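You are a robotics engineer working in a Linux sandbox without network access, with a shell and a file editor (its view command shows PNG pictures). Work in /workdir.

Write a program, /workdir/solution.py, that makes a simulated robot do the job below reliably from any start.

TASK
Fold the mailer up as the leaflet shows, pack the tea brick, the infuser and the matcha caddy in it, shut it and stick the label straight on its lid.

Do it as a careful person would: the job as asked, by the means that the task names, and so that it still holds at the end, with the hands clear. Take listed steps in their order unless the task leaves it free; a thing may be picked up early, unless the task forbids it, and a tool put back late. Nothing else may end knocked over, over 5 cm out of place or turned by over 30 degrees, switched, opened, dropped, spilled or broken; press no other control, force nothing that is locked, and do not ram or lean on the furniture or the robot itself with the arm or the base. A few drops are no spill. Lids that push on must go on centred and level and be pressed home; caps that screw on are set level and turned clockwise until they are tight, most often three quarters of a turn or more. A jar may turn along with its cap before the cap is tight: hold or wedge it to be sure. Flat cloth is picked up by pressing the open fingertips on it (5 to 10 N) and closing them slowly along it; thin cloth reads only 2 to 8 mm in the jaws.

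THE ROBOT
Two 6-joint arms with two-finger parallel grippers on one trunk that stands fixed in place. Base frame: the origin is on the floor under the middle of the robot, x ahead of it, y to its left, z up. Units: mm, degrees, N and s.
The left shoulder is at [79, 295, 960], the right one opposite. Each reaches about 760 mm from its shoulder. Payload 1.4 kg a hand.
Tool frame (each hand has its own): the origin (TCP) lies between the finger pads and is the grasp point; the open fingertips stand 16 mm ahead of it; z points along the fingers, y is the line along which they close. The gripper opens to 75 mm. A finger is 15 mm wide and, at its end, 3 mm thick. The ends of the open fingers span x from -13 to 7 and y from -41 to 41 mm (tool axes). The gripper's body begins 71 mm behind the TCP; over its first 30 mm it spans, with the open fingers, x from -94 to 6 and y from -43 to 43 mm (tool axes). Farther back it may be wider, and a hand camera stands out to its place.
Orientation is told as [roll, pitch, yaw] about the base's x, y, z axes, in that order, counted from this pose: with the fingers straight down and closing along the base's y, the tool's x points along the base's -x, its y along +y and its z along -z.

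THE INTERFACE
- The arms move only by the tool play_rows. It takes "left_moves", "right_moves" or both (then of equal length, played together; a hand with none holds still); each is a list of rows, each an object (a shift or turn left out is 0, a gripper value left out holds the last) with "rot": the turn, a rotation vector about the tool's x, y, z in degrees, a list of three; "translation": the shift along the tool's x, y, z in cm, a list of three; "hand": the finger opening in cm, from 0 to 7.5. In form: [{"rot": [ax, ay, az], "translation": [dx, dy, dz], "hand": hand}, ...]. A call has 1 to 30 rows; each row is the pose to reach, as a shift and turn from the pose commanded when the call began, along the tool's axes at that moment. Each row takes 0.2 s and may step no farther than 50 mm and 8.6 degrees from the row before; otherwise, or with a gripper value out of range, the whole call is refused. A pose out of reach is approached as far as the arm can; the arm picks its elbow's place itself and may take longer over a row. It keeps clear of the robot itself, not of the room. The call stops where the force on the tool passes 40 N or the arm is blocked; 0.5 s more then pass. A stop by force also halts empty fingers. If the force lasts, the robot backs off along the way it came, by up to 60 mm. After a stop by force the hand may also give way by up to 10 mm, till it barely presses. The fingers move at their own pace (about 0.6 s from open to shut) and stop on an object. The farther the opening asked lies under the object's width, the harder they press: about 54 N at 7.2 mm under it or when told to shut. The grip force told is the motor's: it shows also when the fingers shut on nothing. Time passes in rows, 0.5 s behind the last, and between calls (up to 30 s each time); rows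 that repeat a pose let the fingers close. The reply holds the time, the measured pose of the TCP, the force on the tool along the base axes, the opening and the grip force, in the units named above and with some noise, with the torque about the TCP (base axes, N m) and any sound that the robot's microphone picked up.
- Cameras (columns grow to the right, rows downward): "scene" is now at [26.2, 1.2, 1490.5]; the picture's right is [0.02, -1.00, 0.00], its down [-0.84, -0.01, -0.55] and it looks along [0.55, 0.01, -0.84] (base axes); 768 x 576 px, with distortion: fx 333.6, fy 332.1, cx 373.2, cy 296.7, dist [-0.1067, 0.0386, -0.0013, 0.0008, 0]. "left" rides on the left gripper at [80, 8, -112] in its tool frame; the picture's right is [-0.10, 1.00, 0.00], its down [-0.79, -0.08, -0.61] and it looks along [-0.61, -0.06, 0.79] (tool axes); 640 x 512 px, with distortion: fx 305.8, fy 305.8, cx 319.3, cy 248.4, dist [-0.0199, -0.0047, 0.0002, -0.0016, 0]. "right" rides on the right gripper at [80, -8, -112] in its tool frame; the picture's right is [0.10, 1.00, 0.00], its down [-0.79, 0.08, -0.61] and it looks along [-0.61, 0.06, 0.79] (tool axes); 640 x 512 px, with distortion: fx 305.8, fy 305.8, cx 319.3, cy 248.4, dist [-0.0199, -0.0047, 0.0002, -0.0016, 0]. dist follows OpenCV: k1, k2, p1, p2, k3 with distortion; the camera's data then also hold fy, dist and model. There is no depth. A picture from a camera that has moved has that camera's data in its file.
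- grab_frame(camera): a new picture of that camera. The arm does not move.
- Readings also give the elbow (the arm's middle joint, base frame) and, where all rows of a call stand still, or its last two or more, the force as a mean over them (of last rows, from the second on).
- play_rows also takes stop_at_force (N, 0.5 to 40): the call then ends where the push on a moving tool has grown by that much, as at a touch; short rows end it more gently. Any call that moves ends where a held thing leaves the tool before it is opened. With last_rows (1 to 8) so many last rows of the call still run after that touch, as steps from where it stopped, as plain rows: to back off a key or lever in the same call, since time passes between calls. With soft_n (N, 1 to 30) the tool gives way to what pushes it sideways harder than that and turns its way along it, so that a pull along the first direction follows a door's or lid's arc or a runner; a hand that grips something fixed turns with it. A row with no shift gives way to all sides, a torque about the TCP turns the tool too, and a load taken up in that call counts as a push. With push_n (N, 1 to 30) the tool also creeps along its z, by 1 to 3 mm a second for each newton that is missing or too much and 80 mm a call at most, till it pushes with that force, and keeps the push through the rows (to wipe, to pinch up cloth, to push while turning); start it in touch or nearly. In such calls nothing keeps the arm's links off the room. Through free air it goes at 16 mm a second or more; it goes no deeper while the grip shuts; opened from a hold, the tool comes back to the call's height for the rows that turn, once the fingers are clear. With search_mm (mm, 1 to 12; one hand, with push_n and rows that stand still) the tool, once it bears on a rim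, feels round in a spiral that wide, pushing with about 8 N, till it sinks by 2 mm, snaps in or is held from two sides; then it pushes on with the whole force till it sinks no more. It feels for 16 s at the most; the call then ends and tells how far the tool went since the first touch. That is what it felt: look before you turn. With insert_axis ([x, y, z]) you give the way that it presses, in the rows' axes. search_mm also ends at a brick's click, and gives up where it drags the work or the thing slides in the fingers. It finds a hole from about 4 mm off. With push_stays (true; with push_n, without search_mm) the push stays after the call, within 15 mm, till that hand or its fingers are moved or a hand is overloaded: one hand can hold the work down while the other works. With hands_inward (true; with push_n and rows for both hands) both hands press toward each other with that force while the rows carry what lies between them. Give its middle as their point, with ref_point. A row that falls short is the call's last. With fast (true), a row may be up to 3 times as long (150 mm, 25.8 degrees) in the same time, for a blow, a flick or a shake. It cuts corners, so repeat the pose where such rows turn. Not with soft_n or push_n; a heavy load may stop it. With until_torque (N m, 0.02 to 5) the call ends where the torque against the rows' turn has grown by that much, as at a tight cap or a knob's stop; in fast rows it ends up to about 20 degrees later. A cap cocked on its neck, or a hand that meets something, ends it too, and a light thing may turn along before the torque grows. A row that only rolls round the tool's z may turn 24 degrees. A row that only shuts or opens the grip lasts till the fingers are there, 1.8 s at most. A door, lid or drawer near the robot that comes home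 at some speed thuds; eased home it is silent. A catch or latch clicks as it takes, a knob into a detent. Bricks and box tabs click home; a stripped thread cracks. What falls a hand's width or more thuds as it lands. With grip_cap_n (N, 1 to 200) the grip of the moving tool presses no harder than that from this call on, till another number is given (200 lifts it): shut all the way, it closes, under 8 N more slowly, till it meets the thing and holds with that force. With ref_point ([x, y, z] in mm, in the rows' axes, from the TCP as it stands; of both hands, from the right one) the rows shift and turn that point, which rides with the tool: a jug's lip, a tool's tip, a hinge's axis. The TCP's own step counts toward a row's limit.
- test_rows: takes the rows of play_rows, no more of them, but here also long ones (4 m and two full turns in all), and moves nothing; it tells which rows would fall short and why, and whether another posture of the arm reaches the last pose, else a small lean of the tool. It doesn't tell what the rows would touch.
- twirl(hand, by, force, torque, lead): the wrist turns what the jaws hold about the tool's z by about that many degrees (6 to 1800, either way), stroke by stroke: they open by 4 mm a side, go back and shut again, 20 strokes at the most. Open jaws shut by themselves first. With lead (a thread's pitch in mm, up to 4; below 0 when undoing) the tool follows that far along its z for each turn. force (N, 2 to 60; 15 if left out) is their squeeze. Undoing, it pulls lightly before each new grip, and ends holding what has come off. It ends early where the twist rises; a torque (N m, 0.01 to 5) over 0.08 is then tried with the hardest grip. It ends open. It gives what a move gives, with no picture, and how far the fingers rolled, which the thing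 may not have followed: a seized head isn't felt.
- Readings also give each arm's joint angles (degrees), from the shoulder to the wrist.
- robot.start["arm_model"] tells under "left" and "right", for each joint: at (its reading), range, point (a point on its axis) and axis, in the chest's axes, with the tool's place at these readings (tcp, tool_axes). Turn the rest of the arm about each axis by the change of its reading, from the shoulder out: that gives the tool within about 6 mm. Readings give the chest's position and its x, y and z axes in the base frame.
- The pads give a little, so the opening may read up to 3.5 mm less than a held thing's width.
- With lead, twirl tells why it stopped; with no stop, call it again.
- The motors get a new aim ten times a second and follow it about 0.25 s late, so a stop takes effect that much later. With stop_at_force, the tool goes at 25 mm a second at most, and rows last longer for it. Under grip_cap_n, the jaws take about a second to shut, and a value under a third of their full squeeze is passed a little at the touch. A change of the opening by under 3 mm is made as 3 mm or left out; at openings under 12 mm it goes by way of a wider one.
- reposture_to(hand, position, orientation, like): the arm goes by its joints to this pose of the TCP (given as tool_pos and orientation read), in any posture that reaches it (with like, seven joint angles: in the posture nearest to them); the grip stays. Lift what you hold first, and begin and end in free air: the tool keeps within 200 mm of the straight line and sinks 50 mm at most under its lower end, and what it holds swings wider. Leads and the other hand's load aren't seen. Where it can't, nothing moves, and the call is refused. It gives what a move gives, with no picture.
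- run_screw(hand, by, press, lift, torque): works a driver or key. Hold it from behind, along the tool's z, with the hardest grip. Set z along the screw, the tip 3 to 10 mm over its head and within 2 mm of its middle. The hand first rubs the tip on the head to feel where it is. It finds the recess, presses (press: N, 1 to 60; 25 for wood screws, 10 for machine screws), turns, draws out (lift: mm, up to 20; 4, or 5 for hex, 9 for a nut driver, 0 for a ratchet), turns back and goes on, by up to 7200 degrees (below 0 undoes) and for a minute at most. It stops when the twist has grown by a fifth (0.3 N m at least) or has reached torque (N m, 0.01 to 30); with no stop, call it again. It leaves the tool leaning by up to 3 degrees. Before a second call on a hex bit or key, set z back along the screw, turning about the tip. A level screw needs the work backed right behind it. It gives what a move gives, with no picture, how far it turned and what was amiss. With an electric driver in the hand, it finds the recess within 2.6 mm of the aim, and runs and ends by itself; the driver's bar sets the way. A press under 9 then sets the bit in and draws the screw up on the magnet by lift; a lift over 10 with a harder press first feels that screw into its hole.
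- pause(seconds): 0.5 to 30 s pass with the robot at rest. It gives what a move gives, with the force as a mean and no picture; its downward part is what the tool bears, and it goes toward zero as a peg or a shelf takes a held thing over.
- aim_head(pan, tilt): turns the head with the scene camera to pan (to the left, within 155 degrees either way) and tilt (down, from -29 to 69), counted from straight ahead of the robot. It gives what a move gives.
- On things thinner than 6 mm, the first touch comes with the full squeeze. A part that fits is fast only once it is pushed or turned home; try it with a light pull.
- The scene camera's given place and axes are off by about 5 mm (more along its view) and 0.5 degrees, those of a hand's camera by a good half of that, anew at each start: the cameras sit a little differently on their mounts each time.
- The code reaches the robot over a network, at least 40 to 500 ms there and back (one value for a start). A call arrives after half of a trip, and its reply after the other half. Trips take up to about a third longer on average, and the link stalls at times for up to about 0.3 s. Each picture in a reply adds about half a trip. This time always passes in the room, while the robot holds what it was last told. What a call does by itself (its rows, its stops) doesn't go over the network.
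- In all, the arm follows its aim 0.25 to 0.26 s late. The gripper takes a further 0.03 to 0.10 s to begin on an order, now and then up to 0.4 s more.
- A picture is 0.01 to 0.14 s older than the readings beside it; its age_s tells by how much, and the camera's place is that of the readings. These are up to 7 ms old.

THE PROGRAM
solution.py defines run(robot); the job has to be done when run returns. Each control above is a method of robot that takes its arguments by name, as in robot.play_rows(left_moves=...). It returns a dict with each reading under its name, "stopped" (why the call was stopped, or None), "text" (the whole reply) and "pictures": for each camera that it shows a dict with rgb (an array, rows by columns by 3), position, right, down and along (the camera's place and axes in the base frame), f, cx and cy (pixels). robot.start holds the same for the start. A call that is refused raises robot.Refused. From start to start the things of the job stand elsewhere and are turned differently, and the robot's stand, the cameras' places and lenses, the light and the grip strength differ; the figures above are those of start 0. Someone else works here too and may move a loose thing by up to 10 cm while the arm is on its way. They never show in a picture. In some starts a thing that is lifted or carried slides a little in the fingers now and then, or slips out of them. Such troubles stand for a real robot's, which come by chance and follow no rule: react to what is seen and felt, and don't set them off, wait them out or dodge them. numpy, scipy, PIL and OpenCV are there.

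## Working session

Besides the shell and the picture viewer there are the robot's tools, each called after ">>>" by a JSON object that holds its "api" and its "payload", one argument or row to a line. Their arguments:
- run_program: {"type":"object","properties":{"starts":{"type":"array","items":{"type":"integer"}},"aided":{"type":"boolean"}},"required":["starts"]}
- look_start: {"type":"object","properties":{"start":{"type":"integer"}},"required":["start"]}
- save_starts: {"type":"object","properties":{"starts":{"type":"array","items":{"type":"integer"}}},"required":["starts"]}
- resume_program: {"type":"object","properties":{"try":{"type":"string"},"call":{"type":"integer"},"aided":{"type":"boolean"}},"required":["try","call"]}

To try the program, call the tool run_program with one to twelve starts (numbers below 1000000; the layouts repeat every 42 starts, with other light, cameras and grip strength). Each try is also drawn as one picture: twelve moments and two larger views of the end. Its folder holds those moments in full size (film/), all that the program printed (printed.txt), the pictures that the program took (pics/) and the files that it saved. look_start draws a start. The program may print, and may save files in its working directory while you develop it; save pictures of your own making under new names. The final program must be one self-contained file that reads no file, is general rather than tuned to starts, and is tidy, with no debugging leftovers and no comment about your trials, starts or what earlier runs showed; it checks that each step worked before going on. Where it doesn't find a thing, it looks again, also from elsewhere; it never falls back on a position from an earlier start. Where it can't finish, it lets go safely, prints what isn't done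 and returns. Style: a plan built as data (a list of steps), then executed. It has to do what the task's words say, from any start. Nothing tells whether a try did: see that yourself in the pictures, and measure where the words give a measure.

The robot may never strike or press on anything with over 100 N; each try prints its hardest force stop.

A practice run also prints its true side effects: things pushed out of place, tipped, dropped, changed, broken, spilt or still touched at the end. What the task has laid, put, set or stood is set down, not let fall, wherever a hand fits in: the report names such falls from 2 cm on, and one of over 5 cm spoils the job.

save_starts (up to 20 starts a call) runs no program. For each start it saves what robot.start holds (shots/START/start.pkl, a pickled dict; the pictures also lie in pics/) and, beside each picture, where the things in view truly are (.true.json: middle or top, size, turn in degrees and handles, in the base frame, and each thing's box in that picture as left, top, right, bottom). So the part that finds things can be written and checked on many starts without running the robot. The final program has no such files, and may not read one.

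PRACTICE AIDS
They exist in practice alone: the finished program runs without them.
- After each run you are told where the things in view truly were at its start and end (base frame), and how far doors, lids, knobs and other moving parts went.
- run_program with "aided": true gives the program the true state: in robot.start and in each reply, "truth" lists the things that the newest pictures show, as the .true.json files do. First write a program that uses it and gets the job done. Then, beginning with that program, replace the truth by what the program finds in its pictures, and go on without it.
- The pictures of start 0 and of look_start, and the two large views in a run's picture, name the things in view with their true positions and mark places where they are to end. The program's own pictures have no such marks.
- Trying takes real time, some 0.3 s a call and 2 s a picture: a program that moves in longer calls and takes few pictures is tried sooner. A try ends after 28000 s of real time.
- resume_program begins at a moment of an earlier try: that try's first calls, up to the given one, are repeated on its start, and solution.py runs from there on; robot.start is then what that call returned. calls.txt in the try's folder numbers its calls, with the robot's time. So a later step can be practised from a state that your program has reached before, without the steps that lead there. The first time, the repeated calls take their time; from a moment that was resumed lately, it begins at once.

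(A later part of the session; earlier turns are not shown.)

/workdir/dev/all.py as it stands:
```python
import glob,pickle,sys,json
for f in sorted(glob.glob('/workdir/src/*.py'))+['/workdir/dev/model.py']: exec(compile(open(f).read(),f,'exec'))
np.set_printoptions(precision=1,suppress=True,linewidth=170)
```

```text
truly, at the start (base frame, mm): mailer middle [442.0, -27.0, 741.0], turned -95.0 degrees; tea brick middle [533.0, 321.0, 755.0], turned -93.0 degrees; mailer inside top [446.0, -27.0, 743.0], turned -95.0 degrees; infuser middle [616.0, 316.0, 757.0], turned -97.0 degrees; matcha caddy middle [454.0, 340.0, 757.0], turned -97.0 degrees; label middle [450.0, -350.0, 815.0], turned -58.0 degrees; mailer right front ear middle [351.0, -134.0, 741.0], turned to -0.0 degrees (shut 90.0, open 0.0); mailer front wall middle [359.0, -20.0, 741.0], turned to 0.0 degrees (shut 90.0, open 0.0); mailer right outer wall middle [432.0, -148.0, 741.0], turned to -0.0 degrees (shut 90.0, open 0.0); mailer right wall top middle [430.0, -178.0, 741.0], turned to 0.0 degrees (shut 90.0, open 0.0); mailer right inner wall middle [427.0, -208.0, 741.0], turned to 0.0 degrees (shut 90.0, open 0.0); mailer left front ear middle [370.0, 94.0, 741.0], turned to -0.0 degrees (shut 90.0, open 0.0); mailer right back ear middle [514.0, -147.0, 741.0], turned to 0.0 degrees (shut 90.0, open 0.0); mailer back wall middle [525.0, -34.0, 741.0], turned to -0.0 degrees (shut 90.0, open 0.0); mailer left outer wall middle [452.0, 94.0, 741.0], turned to -0.0 degrees (shut 90.0, open 0.0); label feeder middle [484.0, -329.0, 777.0], turned -58.0 degrees
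truly, at the end (base frame, mm): mailer middle [392.0, 21.0, 741.0], turned -91.0 degrees; label middle [394.0, -1.0, 796.0], turned -92.0 degrees; mailer left wall top middle [393.0, 112.0, 797.0], turned to 80.5 degrees (shut 90.0, open 0.0); mailer right wall top middle [391.0, -69.0, 797.0], turned to 81.1 degrees (shut 90.0, open 0.0); mailer left outer wall middle [393.0, 115.0, 769.0], turned to 89.6 degrees (shut 90.0, open 0.0); mailer left inner wall middle [393.0, 108.0, 771.0], turned to 98.7 degrees (shut 90.0, open 0.0); mailer right outer wall middle [391.0, -72.0, 769.0], turned to 89.6 degrees (shut 90.0, open 0.0); mailer right inner wall middle [391.0, -65.0, 771.0], turned to 98.1 degrees (shut 90.0, open 0.0); label feeder middle [484.0, -329.0, 777.0], turned -58.0 degrees; order tray middle [538.0, 325.0, 744.0], turned -97.0 degrees; mailer lid middle [393.0, 21.0, 794.0], turned to 91.5 degrees (shut 90.0, open 0.0); mailer back wall middle [447.0, 21.0, 769.0], turned to 91.0 degrees (shut 90.0, open 0.0); mailer front wall middle [336.0, 22.0, 769.0], turned to 89.4 degrees (shut 90.0, open 0.0)
truly, parts that move: mailer right front ear turns from 90 (shut) to 0 (open) degrees: -0 at the start, -9.9 to 153.9 on the way, 89.5 at the end; mailer front wall turns from 90 (shut) to 0 (open) degrees: 0 at the start, 0 to 139.6 on the way, 89.4 at the end; mailer right outer wall turns from 90 (shut) to 0 (open) degrees: -0 at the start, -0.1 to 90.1 on the way, 89.6 at the end; mailer right wall top turns from 90 (shut) to 0 (open) degrees: 0 at the start, 0 to 98.3 on the way, 81.1 at the end; mailer right inner wall turns from 90 (shut) to 0 (open) degrees: 0 at the start, 0 to 112.8 on the way, 98.1 at the end; mailer left front ear turns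 from 90 (shut) to 0 (open) degrees: -0 at the start, -9.9 to 153.8 on the way, 89.5 at the end; mailer right back ear turns from 90 (shut) to 0 (open) degrees: 0 at the start, -72.4 to 158.8 on the way, 89.5 at the end; mailer back wall turns from 90 (shut) to 0 (open) degrees: -0 at the start, -0.8 to 160.6 on the way, 91 at the end
The mailer is packed, shut and labelled.

start 215: the program ran to its end; ended at 93 s after 86 calls; force stops 0; side effects: none; picture: runs/123_start215/film.png
truly, at the start (base frame, mm): mailer middle [302.0, 72.0, 741.0], turned -120.0 degrees; tea brick middle [383.0, 369.0, 755.0], turned -99.0 degrees; mailer inside top [305.0, 70.0, 743.0], turned -120.0 degrees; infuser middle [465.0, 354.0, 757.0], turned -103.0 degrees; matcha caddy middle [307.0, 396.0, 757.0], turned -103.0 degrees; label middle [368.0, -267.0, 815.0], turned -126.0 degrees; mailer right outer wall middle [241.0, -32.0, 741.0], turned to -0.0 degrees (shut 90.0, open 0.0); mailer right wall top middle [225.0, -59.0, 741.0], turned to 0.0 degrees (shut 90.0, open 0.0); mailer right back ear middle [315.0, -68.0, 741.0], turned to 0.0 degrees (shut 90.0, open 0.0); mailer right front ear middle [174.0, 15.0, 741.0], turned to -0.0 degrees (shut 90.0, open 0.0); mailer back wall middle [374.0, 30.0, 741.0], turned to -0.0 degrees (shut 90.0, open 0.0); mailer right inner wall middle [210.0, -85.0, 741.0], turned to 0.0 degrees (shut 90.0, open 0.0); mailer front wall middle [231.0, 114.0, 741.0], turned to 0.0 degrees (shut 90.0, open 0.0); mailer right lid wing middle [393.0, -99.0, 741.0], turned to 0.0 degrees (shut 90.0, open 0.0); mailer lid middle [444.0, -11.0, 741.0], turned to -0.0 degrees (shut 90.0, open 0.0); mailer left front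 ear middle [289.0, 212.0, 741.0], turned to -0.0 degrees (shut 90.0, open 0.0)
truly, at the end (base frame, mm): mailer middle [302.0, 72.0, 741.0], turned -120.0 degrees; tea brick middle [383.0, 369.0, 755.0], turned -99.0 degrees; mailer inside top [305.0, 70.0, 743.0], turned -120.0 degrees; infuser middle [465.0, 354.0, 757.0], turned -103.0 degrees; matcha caddy middle [307.0, 396.0, 757.0], turned -103.0 degrees; label middle [368.0, -267.0, 815.0], turned -126.0 degrees; order tray middle [389.0, 372.0, 744.0], turned -103.0 degrees; label feeder middle [400.0, -290.0, 777.0], turned -126.0 degrees; mailer left front ear middle [289.0, 212.0, 741.0], turned to -0.0 degrees (shut 90.0, open 0.0); mailer left inner wall middle [394.0, 229.0, 741.0], turned to 0.0 degrees (shut 90.0, open 0.0); mailer left wall top middle [379.0, 203.0, 741.0], turned to 0.0 degrees (shut 90.0, open 0.0); mailer left outer wall middle [363.0, 177.0, 741.0], turned to -0.0 degrees (shut 90.0, open 0.0); mailer front wall middle [231.0, 114.0, 741.0], turned to 0.0 degrees (shut 90.0, open 0.0); mailer left back ear middle [430.0, 130.0, 741.0], turned to 0.0 degrees (shut 90.0, open 0.0)
truly, parts that move: mailer right outer wall turns from 90 (shut) to 0 (open) degrees: -0 at the start, -0 to -0 on the way, -0 at the end; mailer right wall top turns from 90 (shut) to 0 (open) degrees: 0 at the start, 0 to 0 on the way, 0 at the end; mailer right back ear turns from 90 (shut) to 0 (open) degrees: 0 at the start, 0 to 0 on the way, 0 at the end; mailer right front ear turns from 90 (shut) to 0 (open) degrees: -0 at the start, -0 to -0 on the way, -0 at the end; mailer back wall turns from 90 (shut) to 0 (open) degrees: -0 at the start, -0 to -0 on the way, -0 at the end; mailer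 right inner wall turns from 90 (shut) to 0 (open) degrees: 0 at the start, 0 to 0 on the way, 0 at the end; mailer front wall turns from 90 (shut) to 0 (open) degrees: 0 at the start, 0 to 0 on the way, 0 at the end; mailer right lid wing turns from 90 (shut) to 0 (open) degrees: 0 at the start, 0 to 0 on the way, 0 at the end
Trouble trying to find the things: the mailer is not in sight
Trouble trying to find the things: the mailer is not in sight
Trouble trying to find the things: the mailer is not in sight
Trouble trying to find the things: the mailer is not in sight
Trouble trying to find the things: the mailer is not in sight
Not done: find the things; slide the blank within reach; calibrate the left arm; calibrate the right arm; prise the front wall off the table; lift the lid off the table; fold the front wall up; fold the back wall up; roll the left wall over its ears; roll the right wall over its ears; lean the lid back; pack the tea brick; pack the infuser; pack the matcha caddy; fold the right wing; fold the left wing; fold the tuck flap; lead the wings inside the walls; lead the tuck flap behind the front wall; press the lid home; stick the label on

start 216: the program ran to its end; ended at 832 s after 359 calls; force stops 0; side effects: none; picture: runs/123_start216/film.png
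truly, at the start (base frame, mm): mailer middle [332.0, 151.0, 741.0], turned -96.0 degrees; tea brick middle [434.0, 441.0, 755.0], turned -90.0 degrees; mailer inside top [336.0, 151.0, 743.0], turned -96.0 degrees; infuser middle [517.0, 439.0, 757.0], turned -94.0 degrees; matcha caddy middle [355.0, 456.0, 757.0], turned -94.0 degrees; label middle [355.0, -217.0, 815.0], turned -95.0 degrees; mailer right wall top middle [316.0, 0.0, 741.0], turned to 0.0 degrees (shut 90.0, open 0.0); mailer right front ear middle [239.0, 46.0, 741.0], turned to -0.0 degrees (shut 90.0, open 0.0); mailer right inner wall middle [313.0, -30.0, 741.0], turned to 0.0 degrees (shut 90.0, open 0.0); mailer right outer wall middle [319.0, 31.0, 741.0], turned to -0.0 degrees (shut 90.0, open 0.0); mailer right back ear middle [401.0, 29.0, 741.0], turned to 0.0 degrees (shut 90.0, open 0.0); mailer front wall middle [249.0, 160.0, 741.0], turned to 0.0 degrees (shut 90.0, open 0.0); mailer left inner wall middle [350.0, 332.0, 741.0], turned to 0.0 degrees (shut 90.0, open 0.0); order tray middle [439.0, 445.0, 744.0], turned -94.0 degrees; mailer left wall top middle [347.0, 302.0, 741.0], turned to 0.0 degrees (shut 90.0, open 0.0); mailer back wall middle [414.0, 143.0, 741.0], turned to -0.0 degrees (shut 90.0, open 0.0)
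truly, at the end (base frame, mm): mailer middle [391.0, 43.0, 741.0], turned -90.0 degrees; label middle [391.0, 23.0, 796.0], turned -89.0 degrees; label feeder middle [395.0, -220.0, 777.0], turned -95.0 degrees; mailer left wall top middle [391.0, 133.0, 797.0], turned to 80.7 degrees (shut 90.0, open 0.0); mailer right wall top middle [391.0, -47.0, 797.0], turned to 80.9 degrees (shut 90.0, open 0.0); mailer left outer wall middle [391.0, 137.0, 769.0], turned to 89.6 degrees (shut 90.0, open 0.0); mailer left inner wall middle [391.0, 130.0, 771.0], turned to 98.4 degrees (shut 90.0, open 0.0); mailer right outer wall middle [391.0, -50.0, 769.0], turned to 89.6 degrees (shut 90.0, open 0.0); mailer right inner wall middle [391.0, -43.0, 771.0], turned to 98.2 degrees (shut 90.0, open 0.0); mailer lid middle [392.0, 43.0, 794.0], turned to 91.5 degrees (shut 90.0, open 0.0); mailer back wall middle [446.0, 43.0, 769.0], turned to 91.0 degrees (shut 90.0, open 0.0); mailer front wall middle [335.0, 43.0, 769.0], turned to 89.4 degrees (shut 90.0, open 0.0); order tray middle [439.0, 445.0, 744.0], turned -94.0 degrees; mailer leaflet middle [776.0, 78.0, 873.0], turned -93.0 degrees
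truly, parts that move: mailer right wall top turns from 90 (shut) to 0 (open) degrees: 0 at the start, 0 to 98.3 on the way, 80.9 at the end; mailer right front ear turns from 90 (shut) to 0 (open) degrees: -0 at the start, -7.7 to 153.8 on the way, 89.5 at the end; mailer right inner wall turns from 90 (shut) to 0 (open) degrees: 0 at the start, 0 to 109.5 on the way, 98.2 at the end; mailer right outer wall turns from 90 (shut) to 0 (open) degrees: -0 at the start, -0.1 to 90.1 on the way, 89.6 at the end; mailer right back ear turns from 90 (shut) to 0 (open) degrees: 0 at the start, -70.6 to 156.1 on the way, 89.5 at the end; mailer front wall turns from 90 (shut) to 0 (open) degrees: 0 at the start, 0 to 138.6 on the way, 89.4 at the end; mailer left inner wall turns from 90 (shut) to 0 (open) degrees: 0 at the start, 0 to 107 on the way, 98.4 at the end; mailer left wall top turns from 90 (shut) to 0 (open) degrees: 0 at the start, 0 to 98 on the way, 80.7 at the end
Trouble trying to prise the front wall off the table: stopped in row 11 (left hand): the held thing left the tool; the commanded pose is now the measured one
The mailer is packed, shut and labelled.

start 217: the program ran to its end; ended at 758 s after 355 calls; force stops 0; side effects: none; picture: runs/123_start217/film.png
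truly, at the start (base frame, mm): mailer middle [458.0, 55.0, 741.0], turned -111.0 degrees; tea brick middle [517.0, 420.0, 755.0], turned -91.0 degrees; mailer inside top [462.0, 54.0, 743.0], turned -111.0 degrees; infuser middle [600.0, 416.0, 757.0], turned -95.0 degrees; matcha caddy middle [439.0, 437.0, 757.0], turned -95.0 degrees; label middle [519.0, -245.0, 815.0], turned -115.0 degrees; mailer right front ear middle [341.0, -22.0, 741.0], turned to -0.0 degrees (shut 90.0, open 0.0); mailer right wall top middle [403.0, -87.0, 741.0], turned to 0.0 degrees (shut 90.0, open 0.0); mailer right inner wall middle [392.0, -115.0, 741.0], turned to 0.0 degrees (shut 90.0, open 0.0); mailer right outer wall middle [414.0, -58.0, 741.0], turned to -0.0 degrees (shut 90.0, open 0.0); mailer front wall middle [381.0, 85.0, 741.0], turned to 0.0 degrees (shut 90.0, open 0.0); mailer right back ear middle [493.0, -81.0, 741.0], turned to 0.0 degrees (shut 90.0, open 0.0); mailer back wall middle [535.0, 25.0, 741.0], turned to -0.0 degrees (shut 90.0, open 0.0); mailer left front ear middle [423.0, 191.0, 741.0], turned to -0.0 degrees (shut 90.0, open 0.0); mailer right lid wing middle [576.0, -100.0, 741.0], turned to 0.0 degrees (shut 90.0, open 0.0); mailer left outer wall middle [501.0, 168.0, 741.0], turned to -0.0 degrees (shut 90.0, open 0.0)
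truly, at the end (base frame, mm): mailer middle [388.0, 27.0, 741.0], turned -91.0 degrees; label middle [387.0, 6.0, 796.0], turned -91.0 degrees; mailer left wall top middle [390.0, 117.0, 797.0], turned to 81.2 degrees (shut 90.0, open 0.0); mailer right wall top middle [386.0, -63.0, 797.0], turned to 80.6 degrees (shut 90.0, open 0.0); mailer left outer wall middle [390.0, 121.0, 769.0], turned to 89.6 degrees (shut 90.0, open 0.0); mailer left inner wall middle [390.0, 114.0, 771.0], turned to 98.0 degrees (shut 90.0, open 0.0); mailer right outer wall middle [386.0, -66.0, 769.0], turned to 89.6 degrees (shut 90.0, open 0.0); mailer right inner wall middle [386.0, -59.0, 771.0], turned to 98.6 degrees (shut 90.0, open 0.0); label feeder middle [555.0, -262.0, 777.0], turned -115.0 degrees; mailer lid middle [389.0, 27.0, 794.0], turned to 91.5 degrees (shut 90.0, open 0.0); mailer tuck flap middle [335.0, 28.0, 768.0], turned to 88.0 degrees (shut 90.0, open 0.0); mailer back wall middle [443.0, 26.0, 769.0], turned to 91.0 degrees (shut 90.0, open 0.0); mailer front wall middle [332.0, 28.0, 769.0], turned to 89.4 degrees (shut 90.0, open 0.0); order tray middle [523.0, 424.0, 744.0], turned -95.0 degrees
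truly, parts that move: mailer right front ear turns from 90 (shut) to 0 (open) degrees: -0 at the start, -10.6 to 154.7 on the way, 89.5 at the end; mailer right wall top turns from 90 (shut) to 0 (open) degrees: 0 at the start, 0 to 98.4 on the way, 80.6 at the end; mailer right inner wall turns from 90 (shut) to 0 (open) degrees: 0 at the start, 0 to 110.7 on the way, 98.6 at the end; mailer right outer wall turns from 90 (shut) to 0 (open) degrees: -0 at the start, -0.1 to 90.2 on the way, 89.6 at the end; mailer front wall turns from 90 (shut) to 0 (open) degrees: 0 at the start, 0 to 139.9 on the way, 89.4 at the end; mailer right back ear turns from 90 (shut) to 0 (open) degrees: 0 at the start, -70.2 to 156.9 on the way, 89.5 at the end; mailer back wall turns from 90 (shut) to 0 (open) degrees: -0 at the start, -0.9 to 160 on the way, 91 at the end; mailer left front ear turns from 90 (shut) to 0 (open) degrees: -0 at the start, -10.6 to 154.9 on the way, 89.5 at the end
The mailer is packed, shut and labelled.

start 218: the program ran to its end; ended at 703 s after 348 calls; force stops 0; side effects: none; picture: runs/123_start218/film.png
truly, at the start (base frame, mm): mailer middle [405.0, 65.0, 741.0], turned -75.0 degrees; tea brick middle [510.0, 440.0, 755.0], turned 99.0 degrees; mailer inside top [409.0, 66.0, 743.0], turned -75.0 degrees; infuser middle [427.0, 429.0, 757.0], turned 95.0 degrees; matcha caddy middle [590.0, 438.0, 757.0], turned 95.0 degrees; label middle [457.0, -222.0, 815.0], turned -74.0 degrees; label feeder middle [496.0, -211.0, 777.0], turned -74.0 degrees; mailer left inner wall middle [357.0, 241.0, 741.0], turned to 0.0 degrees (shut 90.0, open 0.0); mailer left wall top middle [365.0, 212.0, 741.0], turned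 to 0.0 degrees (shut 90.0, open 0.0); mailer left outer wall middle [373.0, 182.0, 741.0], turned to -0.0 degrees (shut 90.0, open 0.0); mailer left front ear middle [296.0, 154.0, 741.0], turned to -0.0 degrees (shut 90.0, open 0.0); mailer left back ear middle [454.0, 197.0, 741.0], turned to 0.0 degrees (shut 90.0, open 0.0); order tray middle [505.0, 436.0, 744.0], turned 95.0 degrees; mailer right inner wall middle [453.0, -110.0, 741.0], turned to 0.0 degrees (shut 90.0, open 0.0); mailer right front ear middle [357.0, -66.0, 741.0], turned to -0.0 degrees (shut 90.0, open 0.0); mailer right wall top middle [445.0, -81.0, 741.0], turned to 0.0 degrees (shut 90.0, open 0.0)
truly, at the end (base frame, mm): mailer middle [402.0, 62.0, 741.0], turned -90.0 degrees; label middle [402.0, 40.0, 796.0], turned -89.0 degrees; mailer left wall top middle [401.0, 153.0, 797.0], turned to 80.7 degrees (shut 90.0, open 0.0); mailer right wall top middle [402.0, -28.0, 797.0], turned to 81.4 degrees (shut 90.0, open 0.0); label feeder middle [496.0, -211.0, 777.0], turned -74.0 degrees; mailer left outer wall middle [401.0, 156.0, 769.0], turned to 89.6 degrees (shut 90.0, open 0.0); mailer right outer wall middle [402.0, -31.0, 769.0], turned to 89.6 degrees (shut 90.0, open 0.0); mailer left inner wall middle [401.0, 149.0, 771.0], turned to 98.5 degrees (shut 90.0, open 0.0); mailer right inner wall middle [402.0, -24.0, 771.0], turned to 97.8 degrees (shut 90.0, open 0.0); mailer lid middle [402.0, 62.0, 794.0], turned to 91.5 degrees (shut 90.0, open 0.0); order tray middle [505.0, 436.0, 744.0], turned 95.0 degrees; mailer back wall middle [457.0, 63.0, 769.0], turned to 91.0 degrees (shut 90.0, open 0.0); mailer front wall middle [346.0, 62.0, 769.0], turned to 89.4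 degrees (shut 90.0, open 0.0)
truly, parts that move: mailer left inner wall turns from 90 (shut) to 0 (open) degrees: 0 at the start, 0 to 112.8 on the way, 98.5 at the end; mailer left wall top turns from 90 (shut) to 0 (open) degrees: 0 at the start, 0 to 98.1 on the way, 80.7 at the end; mailer left outer wall turns from 90 (shut) to 0 (open) degrees: -0 at the start, -0 to 90.1 on the way, 89.6 at the end; mailer left front ear turns from 90 (shut) to 0 (open) degrees: -0 at the start, -7.2 to 154.5 on the way, 89.5 at the end; mailer left back ear turns from 90 (shut) to 0 (open) degrees: 0 at the start, -72.7 to 158.9 on the way, 89.5 at the end; mailer right inner wall turns from 90 (shut) to 0 (open) degrees: 0 at the start, 0 to 111.3 on the way, 97.8 at the end; mailer right front ear turns from 90 (shut) to 0 (open) degrees: -0 at the start, -7.2 to 154.3 on the way, 89.5 at the end; mailer right wall top turns from 90 (shut) to 0 (open) degrees: 0 at the start, 0 to 98.5 on the way, 81.4 at the end
The mailer is packed, shut and labelled.

start 219: the program ran to its end; ended at 781 s after 358 calls; force stops 0; side effects: none; picture: runs/123_start219/film.png
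truly, at the start (base frame, mm): mailer middle [401.0, 38.0, 741.0], turned -87.0 degrees; tea brick middle [456.0, 336.0, 755.0], turned -79.0 degrees; mailer inside top [405.0, 38.0, 743.0], turned -87.0 degrees; infuser middle [538.0, 350.0, 757.0], turned -83.0 degrees; matcha caddy middle [376.0, 334.0, 757.0], turned -83.0 degrees; label middle [418.0, -314.0, 815.0], turned -117.0 degrees; label feeder middle [454.0, -332.0, 777.0], turned -117.0 degrees; mailer right inner wall middle [412.0, -144.0, 741.0], turned to 0.0 degrees (shut 90.0, open 0.0); order tray middle [461.0, 340.0, 744.0], turned -83.0 degrees; mailer right wall top middle [410.0, -114.0, 741.0], turned to 0.0 degrees (shut 90.0, open 0.0); mailer right front ear middle [326.0, -81.0, 741.0], turned to -0.0 degrees (shut 90.0, open 0.0); mailer right outer wall middle [408.0, -83.0, 741.0], turned to -0.0 degrees (shut 90.0, open 0.0); mailer left inner wall middle [390.0, 220.0, 741.0], turned to 0.0 degrees (shut 90.0, open 0.0); mailer left wall top middle [392.0, 189.0, 741.0], turned to 0.0 degrees (shut 90.0, open 0.0); mailer left front ear middle [313.0, 147.0, 741.0], turned to -0.0 degrees (shut 90.0, open 0.0); mailer right back ear middle [489.0, -71.0, 741.0], turned to 0.0 degrees (shut 90.0, open 0.0)
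truly, at the end (base frame, mm): mailer middle [394.0, 25.0, 741.0], turned -90.0 degrees; label middle [392.0, 5.0, 796.0], turned -89.0 degrees; mailer left wall top middle [394.0, 115.0, 797.0], turned to 80.6 degrees (shut 90.0, open 0.0); mailer right wall top middle [393.0, -65.0, 797.0], turned to 80.6 degrees (shut 90.0, open 0.0); mailer left outer wall middle [394.0, 119.0, 769.0], turned to 89.6 degrees (shut 90.0, open 0.0); mailer left inner wall middle [394.0, 112.0, 771.0], turned to 98.6 degrees (shut 90.0, open 0.0); mailer right outer wall middle [393.0, -68.0, 769.0], turned to 89.6 degrees (shut 90.0, open 0.0); mailer right inner wall middle [393.0, -61.0, 771.0], turned to 98.5 degrees (shut 90.0, open 0.0); order tray middle [461.0, 340.0, 744.0], turned -83.0 degrees; label feeder middle [454.0, -332.0, 777.0], turned -117.0 degrees; mailer lid middle [394.0, 25.0, 794.0], turned to 91.5 degrees (shut 90.0, open 0.0); mailer back wall middle [449.0, 25.0, 769.0], turned to 91.0 degrees (shut 90.0, open 0.0); mailer front wall middle [338.0, 25.0, 769.0], turned to 89.4 degrees (shut 90.0, open 0.0)
truly, parts that move: mailer right inner wall turns from 90 (shut) to 0 (open) degrees: 0 at the start, 0 to 107.3 on the way, 98.5 at the end; mailer right wall top turns from 90 (shut) to 0 (open) degrees: 0 at the start, 0 to 98.4 on the way, 80.6 at the end; mailer right front ear turns from 90 (shut) to 0 (open) degrees: -0 at the start, -5.5 to 153.8 on the way, 89.5 at the end; mailer right outer wall turns from 90 (shut) to 0 (open) degrees: -0 at the start, -0.1 to 90 on the way, 89.6 at the end; mailer left inner wall turns from 90 (shut) to 0 (open) degrees: 0 at the start, 0 to 111.3 on the way, 98.6 at the end; mailer left wall top turns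 from 90 (shut) to 0 (open) degrees: 0 at the start, 0 to 98.2 on the way, 80.6 at the end; mailer left front ear turns from 90 (shut) to 0 (open) degrees: -0 at the start, -5.5 to 154.6 on the way, 89.5 at the end; mailer right back ear turns from 90 (shut) to 0 (open) degrees: 0 at the start, -72 to 158.9 on the way, 89.5 at the end
Trouble trying to prise the front wall off the table: stopped in row 11 (left hand): the held thing left the tool; the commanded pose is now the measured one
The mailer is packed, shut and labelled.
```

```bash
cd /workdir; ls runs | tail -30; cmp solution.py dev/final_123.py && echo same; wc solution.py; cat runs/123_start215/printed.txt; ls runs/123_start215 runs/123_start215/pics; cat dev/data.py
```

```text
120_start197
120_start198
120_start199
120_start200
120_start74
120_start98
122_start129
122_start153
122_start18
122_start191
122_start195
122_start21
122_start27
122_start3
122_start38
122_start40
122_start41
122_start45
123_start210
123_start211
123_start212
123_start213
123_start214
123_start215
123_start216
123_start217
123_start218
123_start219
123_start237
123_start250
same
 1556  9280 74839 solution.py
Trouble trying to find the things: the mailer is not in sight
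Trouble trying to find the things: the mailer is not in sight
Trouble trying to find the things: the mailer is not in sight
Trouble trying to find the things: the mailer is not in sight
Trouble trying to find the things: the mailer is not in sight
Not done: find the things; slide the blank within reach; calibrate the left arm; calibrate the right arm; prise the front wall off the table; lift the lid off the table; fold the front wall up; fold the back wall up; roll the left wall over its ears; roll the right wall over its ears; lean the lid back; pack the tea brick; pack the infuser; pack the matcha caddy; fold the right wing; fold the left wing; fold the tuck flap; lead the wings inside the walls; lead the tuck flap behind the front wall; press the lid home; stick the label on
runs/123_start215:
calls.txt
film
film.png
pics
printed.txt
solution.py

runs/123_start215/pics:
000_left.json
000_left.png
000_right.json
000_right.png
000_scene.json
000_scene.png
003_scene.json
003_scene.png
005_scene.json
005_scene.png
008_scene.json
008_scene.png
011_scene.json
011_scene.png
021_scene.json
021_scene.png
023_scene.json
023_scene.png
026_scene.json
026_scene.png
029_scene.json
029_scene.png
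039_scene.json
039_scene.png
041_scene.json
041_scene.png
044_scene.json
044_scene.png
047_scene.json
047_scene.png
057_scene.json
057_scene.png
059_scene.json
059_scene.png
062_scene.json
062_scene.png
065_scene.json
065_scene.png
075_scene.json
075_scene.png
077_scene.json
077_scene.png
080_scene.json
080_scene.png
083_scene.json
083_scene.png
exec(open('/workdir/dev/all.py').read())
import os,time
from PIL import Image
NAMES={'front':'front wall','back':'back wall','lid':'lid','tuck':'tuck flap',**{f'{s} {a}':f'{s} {b}' for s in HANDS for a,b in (('front ear','front ear'),('back ear','back ear'),('outer','outer wall'),('top','wall top'),('inner','inner wall'),('wing','lid wing'))}}
def spot(x,y,yaw): return frame((x,y,TABLE),turn(Z*yaw))
def pic(f):
    d=json.load(open(f[:-4]+'.json')); d['rgb']=np.array(Image.open(f).convert('RGB')); p=Picture(d); p.file=f; p.cam=f[:-4].split('_')[-1]; return p
def groups(run):
    """yields (call, pictures, box, folds, hands) at each saved state"""
    d=f'/workdir/runs/{run}'; calls={int(l.split()[0]):l.split()[3] for l in open(d+'/calls.txt') if l[0].isdigit()}
    fs=sorted(glob.glob(d+'/pics/*.png'),key=lambda f:int(f.split('/')[-1].split('_')[0])); G=[n for n,c in calls.items() if c=='grab_frame']
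    M=dict(zip(G[::-1],fs[::-1]))
    for n in sorted(M):
        if not os.path.exists(f'{d}/state_{n}.pkl'): continue
        S=pickle.load(open(f'{d}/state_{n}.pkl','rb')); A=S['all']; P={}; k=n; H={}
        for h in HANDS: H[h]=Hand.__new__(Hand); H[h].__dict__.update(S['hands'][h])
        while k in M:
            p=pic(M[k]); k-=1
            if p.cam in H: p.pose=H[p.cam].camera
            P.setdefault(p.cam,p)
        m=A['mailer']
        if m['tilt']<2: yield n,P,spot(*m['centre'][:2],m['yaw']+90),{k:A['mailer '+v]['now'] for k,v in NAMES.items() if 'mailer '+v in A},H
def draw(p,cam,box,folds,name,zoom=1):
    v=p.placed(cam); im=cv2.resize(p.rgb,None,fx=zoom,fy=zoom,interpolation=cv2.INTER_CUBIC)
    for px,c in ((p.outline[0],(0,255,0)),(silhouette(v,panel_poses(box,folds))[1],(255,0,0))):
        px=np.round((px[p.shows(px,1)]+.5)*zoom-.5).astype(int); im[px[:,1],px[:,0]]=c
    Image.fromarray(im).save(name)
def looks(run):
    d=f'/workdir/runs/{run}'; L=pickle.load(open(d+'/looks.pkl','rb'))
    fs=sorted(glob.glob(d+'/pics/*.png'),key=lambda f:int(f.split('/')[-1].split('_')[0]))[-len(L):]
    for l,f in zip(L,fs):
        assert f.endswith(l['cam']+'.png'); l['file']=f
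        A=l['all']
        if 'mailer' in A: m=A['mailer']; l['tbox']=spot(*m['centre'][:2],m['yaw']+90); l['tfolds']={k:A['mailer '+v]['now'] for k,v in NAMES.items() if 'mailer '+v in A}
    return L
def lpic(l):
    p=pic(l['file']); p.rgb/=l['tint']; p.pose=l['pose']; return p
def lhand(l):
    H=Hand.__new__(Hand); H.__dict__.update(l['hand']); return H
```

View /workdir/runs/123_start215/film.png

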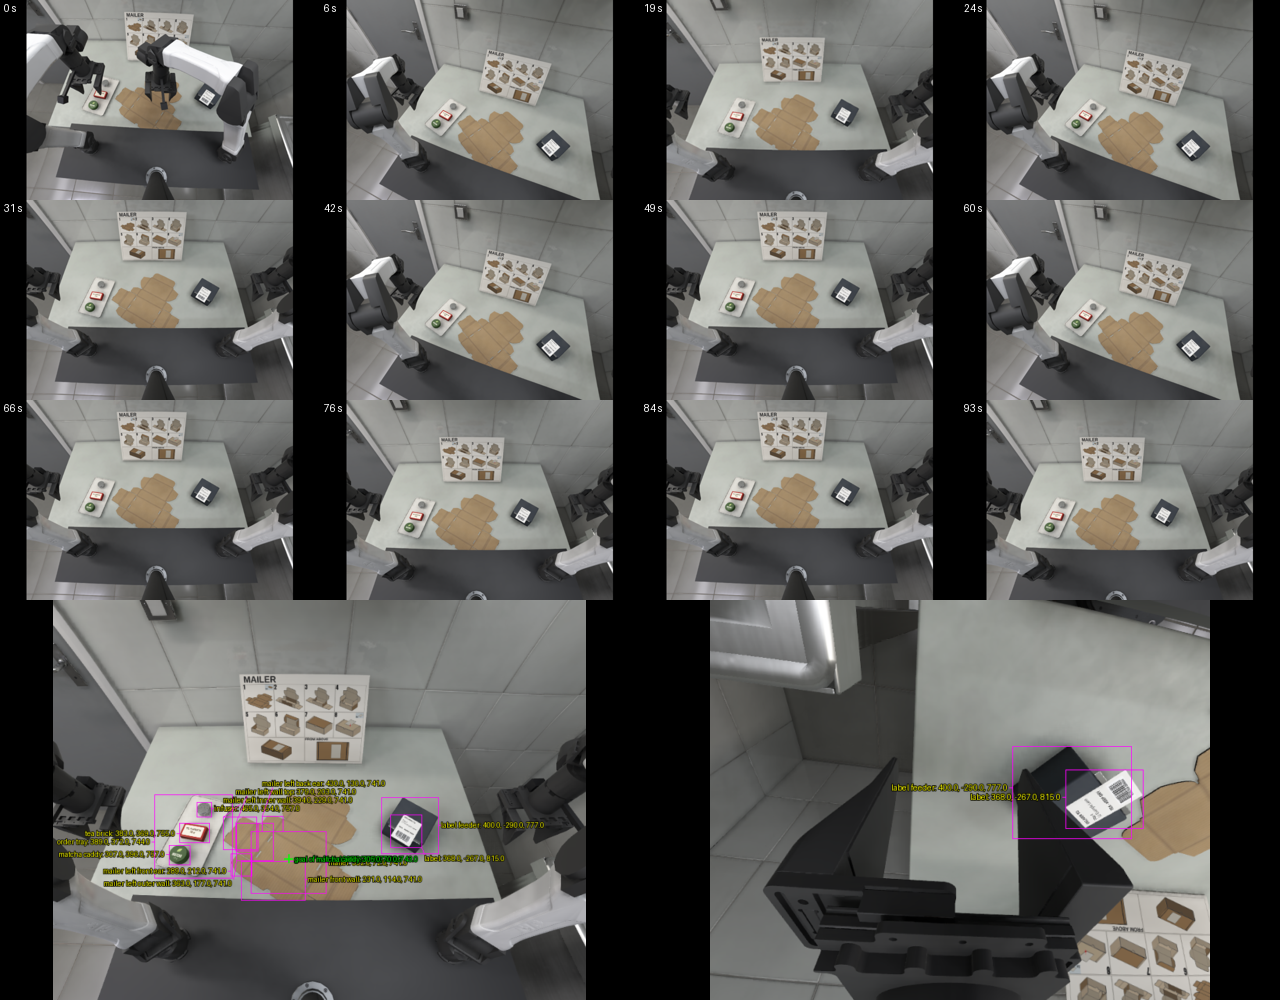

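```bash
cd /workdir; cat src/b_camera.py src/bb_fit.py; cat dev/all.py dev/sub.py
```

```text
# ---------------------------------------------------------------- pictures


class Picture:
    """A picture with its camera; pose holds the camera's right, down and along axes."""

    def __init__(self, data):
        axes = Rotation.from_matrix(np.column_stack([data["right"], data["down"], data["along"]])).as_matrix()
        self.pose = frame(data["position"], axes)
        self.focal = vec(data["f"], data.get("fy", data["f"]))
        self.centre = vec(data["cx"], data["cy"])
        self.dist = np.array(data.get("dist", np.zeros(5)), float)
        self.rgb = np.float32(data["rgb"])

    def outline(self):
        return card_outline(self)

    def placed(self, pose):
        other = copy.copy(self)
        other.pose = pose
        return other

    def project(self, points):
        local = (np.asarray(points, float) - self.pose[:3, 3]) @ self.pose[:3, :3]
        depth = np.maximum(local[..., 2], 1)
        x, y = local[..., 0] / depth, local[..., 1] / depth
        k1, k2, p1, p2, k3 = self.dist
        r = np.minimum(x * x + y * y, 3)
        a, b = np.clip(x, -2, 2), np.clip(y, -2, 2)
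        bent = [x * k + 2 * p1 * a * b + p2 * (r + 2 * a * a), y * k + p1 * (r + 2 * b * b) + 2 * p2 * a * b]
        return np.stack(bent, -1) * self.focal + self.centre

    def shows(self, pixels, border=5):
        return ((pixels > border) & (pixels < vec(*self.rgb.shape[1::-1]) - 1 - border)).all(-1)


def sample(image, pixels):
    return ndimage.map_coordinates(image, [pixels[..., 1], pixels[..., 0]], order=1, mode="nearest")


def table_tint(picture):
    """The colour in which the camera shows the grey table."""
    pixels = picture.project(np.mgrid[350:640:10, -520:530:10, TABLE:TABLE + 1].reshape(3, -1).T)
    columns, rows = np.int32(pixels[picture.shows(pixels)]).T
    colours = picture.rgb[rows, columns]
    light = colours.mean(1)
    grey = (np.ptp(colours, axis=1) < 0.25 * light) & (light > 0.6 * np.percentile(light, 90)) & (colours.max(1) < 250)
    tint = np.median(np.vstack([colours[grey], np.ones(3)]), 0)
    return tint / tint.mean()


def card_colours(rgb):
    """Brightness, warmth and the mask of brown card."""
    red, green, blue = cv2.split(cv2.GaussianBlur(rgb.astype(np.float32), (0, 0), 0.7))
    light = (red + green + blue) / 3
    warm = red - blue
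    mask = (warm > 0.17 * (light + 25)) & (light > 22) & (green > blue + 0.3 * warm) & (green < red)
    return light, warm, mask.astype(np.uint8)


def card_outline(picture):
    """Places and outward normals of the edges between card and what is light behind it."""
    light, warm, mask = card_colours(picture.rgb)
    _, labels, stats, _ = cv2.connectedComponentsWithStats(cv2.morphologyEx(mask, cv2.MORPH_OPEN, np.ones((3, 3))))
    mask = (stats[:, cv2.CC_STAT_AREA] > 150)[labels] & (labels > 0)
    contours = cv2.findContours(mask.astype(np.uint8), cv2.RETR_LIST, cv2.CHAIN_APPROX_NONE)[0]
    pixels = np.vstack([np.zeros((0, 2))] + [contour[:, 0] for contour in contours if len(contour) > 15])
    pixels = pixels[picture.shows(pixels)]
    soft = cv2.GaussianBlur(warm, (0, 0), 1.4)
    normals = unit(1e-6 - np.c_[tuple(sample(cv2.Sobel(soft, cv2.CV_32F, *way), pixels) for way in ((1, 0), (0, 1)))])
    steps = np.arange(-3.5, 3.6, 0.5)
    profile = sample(warm, pixels[:, None] + steps[:, None] * normals[:, None])
    inside, outside = profile[:, :2].mean(1, keepdims=True), profile[:, -2:].mean(1, keepdims=True)
    shift = steps[0] - 0.25 + 0.5 * np.clip((profile - outside) / (inside - outside + 1e-6), 0, 1).sum(1)
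    beyond = sample(light, pixels[:, None] + vec(3, 5, 8)[:, None] * normals[:, None]).max(1)
    clean = (outside < 0.5 * inside - 2)[:, 0] & (beyond > 0.8 * np.median(np.append(light[mask], 70)))
    return (pixels + shift[:, None] * normals)[clean], normals[clean]


def along_edges(polygons, step):
    """Points along closed polygons, with the directions of their edges."""
    points, ways = [], []
    for polygon in polygons:
        for a, b in zip(polygon, np.roll(polygon, -1, 0)):
            count = max(1, int(np.linalg.norm(b - a) / step))
            points.append(a + np.outer((np.arange(count) + 0.5) / count, b - a))
            ways.append(np.tile(unit(b - a), (count, 1)))
    return np.vstack(points), np.vstack(ways)


def fingertip_pixels(pictures):
    """Where the ends of the two open fingers show in a hand camera's pictures."""
    red = np.median([picture.rgb[175:270, :, 0] for picture in pictures], 0).astype(np.float32)
    tips = []
    for left in (205, 360):
        patch = cv2.resize(red[:, left:left + 75], None, fx=4, fy=4, interpolation=cv2.INTER_CUBIC)
        dark = patch < (np.percentile(patch, 5) + np.percentile(patch, 70)) / 2
        _, labels, stats, _ = cv2.connectedComponentsWithStats(dark.astype(np.uint8))
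        rows, columns = np.nonzero(labels == 1 + stats[1:, cv2.CC_STAT_AREA].argmax())
        tips.append((left + (columns[:300].mean() - 1.5) / 4, 175 + (rows[:300].mean() - 1.5) / 4))
    return np.array(tips)


# ---------------------------------------------------------------- seeing the mailer


def rim_table():
    """Points along both faces' outlines of all panels, their directions, and the panel of each."""
    points, ways, owners = [], [], []
    for index, (_, _, _, outline) in enumerate(PANELS.values()):
        places, along = along_edges([np.array(outline, float)], 1.5)
        for z in (0, CARD):
            points.append(np.c_[places, np.full(len(places), z)])
            ways.append(np.c_[along, np.zeros(len(places))])
            owners.append(np.full(len(places), index))
    return np.vstack(points), np.vstack(ways), np.concatenate(owners)


RIM_POINTS, RIM_WAYS, RIM_OWNERS = rim_table()


def panel_poses(box, folds):
    poses = {None: box}
    for name, (parent, *_) in PANELS.items():
        poses[name] = poses[parent] @ crease_pose(name, folds.get(name, 0))
    return np.array(list(poses.values())[1:])


def rims(poses, which=slice(None), step=0.0):
    own = poses[RIM_OWNERS[which]]
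    return np.einsum("nij,nj->ni", own[:, :3, :3], RIM_POINTS[which] + step * RIM_WAYS[which]) + own[:, :3, 3]


def shadow(picture, poses):
    """The mask of the mailer in the picture."""
    mask = np.zeros(picture.rgb.shape[:2], np.uint8)
    for pose, (_, _, _, outline) in zip(poses, PANELS.values()):
        low, high = (np.int32(8 * np.clip(picture.project(carry(pose, np.c_[outline, np.full(len(outline), z)])), -3e3, 3e3))
                     for z in (0, CARD))
        for face in [low, high, *np.stack([low, high, np.roll(high, 1, 0), np.roll(low, 1, 0)], 1)]:
            cv2.fillPoly(mask, [face], 1, shift=3)
    return mask


def silhouette(picture, poses):
    """The rim points on the mailer's outline in the picture: their numbers, pixels and outward normals."""
    mask = cv2.morphologyEx(shadow(picture, poses), cv2.MORPH_CLOSE, np.ones((3, 3)))
    pixels = picture.project(rims(poses))
    normals = unit(picture.project(rims(poses, step=0.5)) - pixels + 1e-9)[:, ::-1] * (-1, 1)
    ahead, behind = (sample(np.float32(mask), pixels + s * 1.6 * normals) > 0.5 for s in (1, -1))
    which = np.flatnonzero((ahead != behind) & picture.shows(pixels, -40))
    return which, pixels[which], (normals * np.where(ahead, -1, 1)[:, None])[which]


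def fit_mailer(pictures, box, folds, spreads):
    """Fits the mailer's outline. spreads tells how far "box" (x, y, yaw), each fold and each picture's camera may be off.

    Returns what the fit found for each of them (and as "support" the length of outline that it explains), its
    covariance, and the share of each picture's outline that fits."""
    ends = np.cumsum([np.size(spread) for spread in spreads.values()])
    width = np.hstack(list(spreads.values())).astype(float)

    def state(x):
        parts = dict(zip(spreads, np.split(x * width, ends[:-1])))
        shift = parts.pop("box", np.zeros(3))
        found = {"box": box @ nudge((shift[0], shift[1], 0, 0, 0, shift[2]))}
        found.update({picture: picture.pose @ nudge(parts.pop(picture, np.zeros(6))) for picture in pictures})
        return {**folds, **found, **{name: folds.get(name, 0) + part[0] for name, part in parts.items()}}

    def misfit(x, pairs):
        now = state(x)
        poses = panel_poses(now["box"], now)
        return np.concatenate([((picture.placed(now[picture]).project(rims(poses, which)) - seen) * normals).sum(1)
                               for picture, (which, seen, normals) in zip(pictures, pairs)])

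    x = np.zeros(len(width))
    for scale in (36, 24, 16, 10, 6, 4, 2.5, 1.5, 1, 0.7, 0.7, 0.5):
        now, pairs, counts, support = state(x), [], [], 0
        for picture in pictures:
            seen, outward = picture.outline
            which, pixels, normals = silhouette(picture.placed(now[picture]), panel_poses(now["box"], now))
            weight = 3 * min(scale, 15) + 2
            far, index = cKDTree(np.c_[pixels, weight * normals]).query(np.c_[seen, weight * outward])
            close = far < 2.5 * scale + 3
            pairs.append((which[index[close]], seen[close], normals[index[close]]))
            counts.append(max((far < 40).sum(), 30))
            size = np.linalg.norm(gap(picture.pose, box)[:3]) / picture.focal[0]
            support += size * np.maximum(1 - (far / (1.5 + 4 / size))**2, 0).sum()
        off = misfit(x, pairs)
        slopes = np.column_stack([(misfit(x + 0.01 * way, pairs) - off) / 0.01 for way in np.eye(len(x))])
        step = np.zeros(len(x))
        for _ in range(4):
            weights = 0.05 / (scale**2 + (off + slopes @ step)**2)
            firmness = slopes.T * weights @ slopes + np.eye(len(x))
            step = -np.linalg.solve(firmness, slopes.T @ (weights * off) + x)
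        x += step
    scatter = np.linalg.inv(firmness) * np.outer(width, width)
    unsure = {key: scatter[a:b, a:b] for key, a, b in zip(spreads, np.r_[0, ends], ends)}
    fitting = np.split(np.abs(off + slopes @ step) < 1.5, np.cumsum([len(pair[0]) for pair in pairs])[:-1])
    return {**state(x), "support": support}, unsure, [part.sum() / count for part, count in zip(fitting, counts)]
import glob,pickle,sys,json
for f in sorted(glob.glob('/workdir/src/*.py'))+['/workdir/dev/model.py']: exec(compile(open(f).read(),f,'exec'))
np.set_printoptions(precision=1,suppress=True,linewidth=170)
def sub(f,*pairs):
    import glob
    f=glob.glob(f'/workdir/src/{f}*')[0] if '/' not in f else '/workdir/'+f; s=open(f).read()
    for a,b in zip(pairs[::2],pairs[1::2]):
        assert s.count(a)==1,(s.count(a),a); s=s.replace(a,b)
    open(f,'w').write(s)
def func(f,text):
    """replaces the function or method that text defines"""
    import glob,re
    f=glob.glob(f'/workdir/src/{f}*')[0]; s=open(f).read(); text=text.strip('\n'); ind,name=re.match(r'( *)def (\w+)',text).groups()
    m=re.search(rf'^{ind}def {name}\(.*\n(?:(?:{ind} .*)?\n)*',s,re.M); old=m.group(0); tail=len(old)-len(old.rstrip('\n'))
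    open(f,'w').write(s[:m.start()]+text+'\n'*tail+s[m.end():])
```

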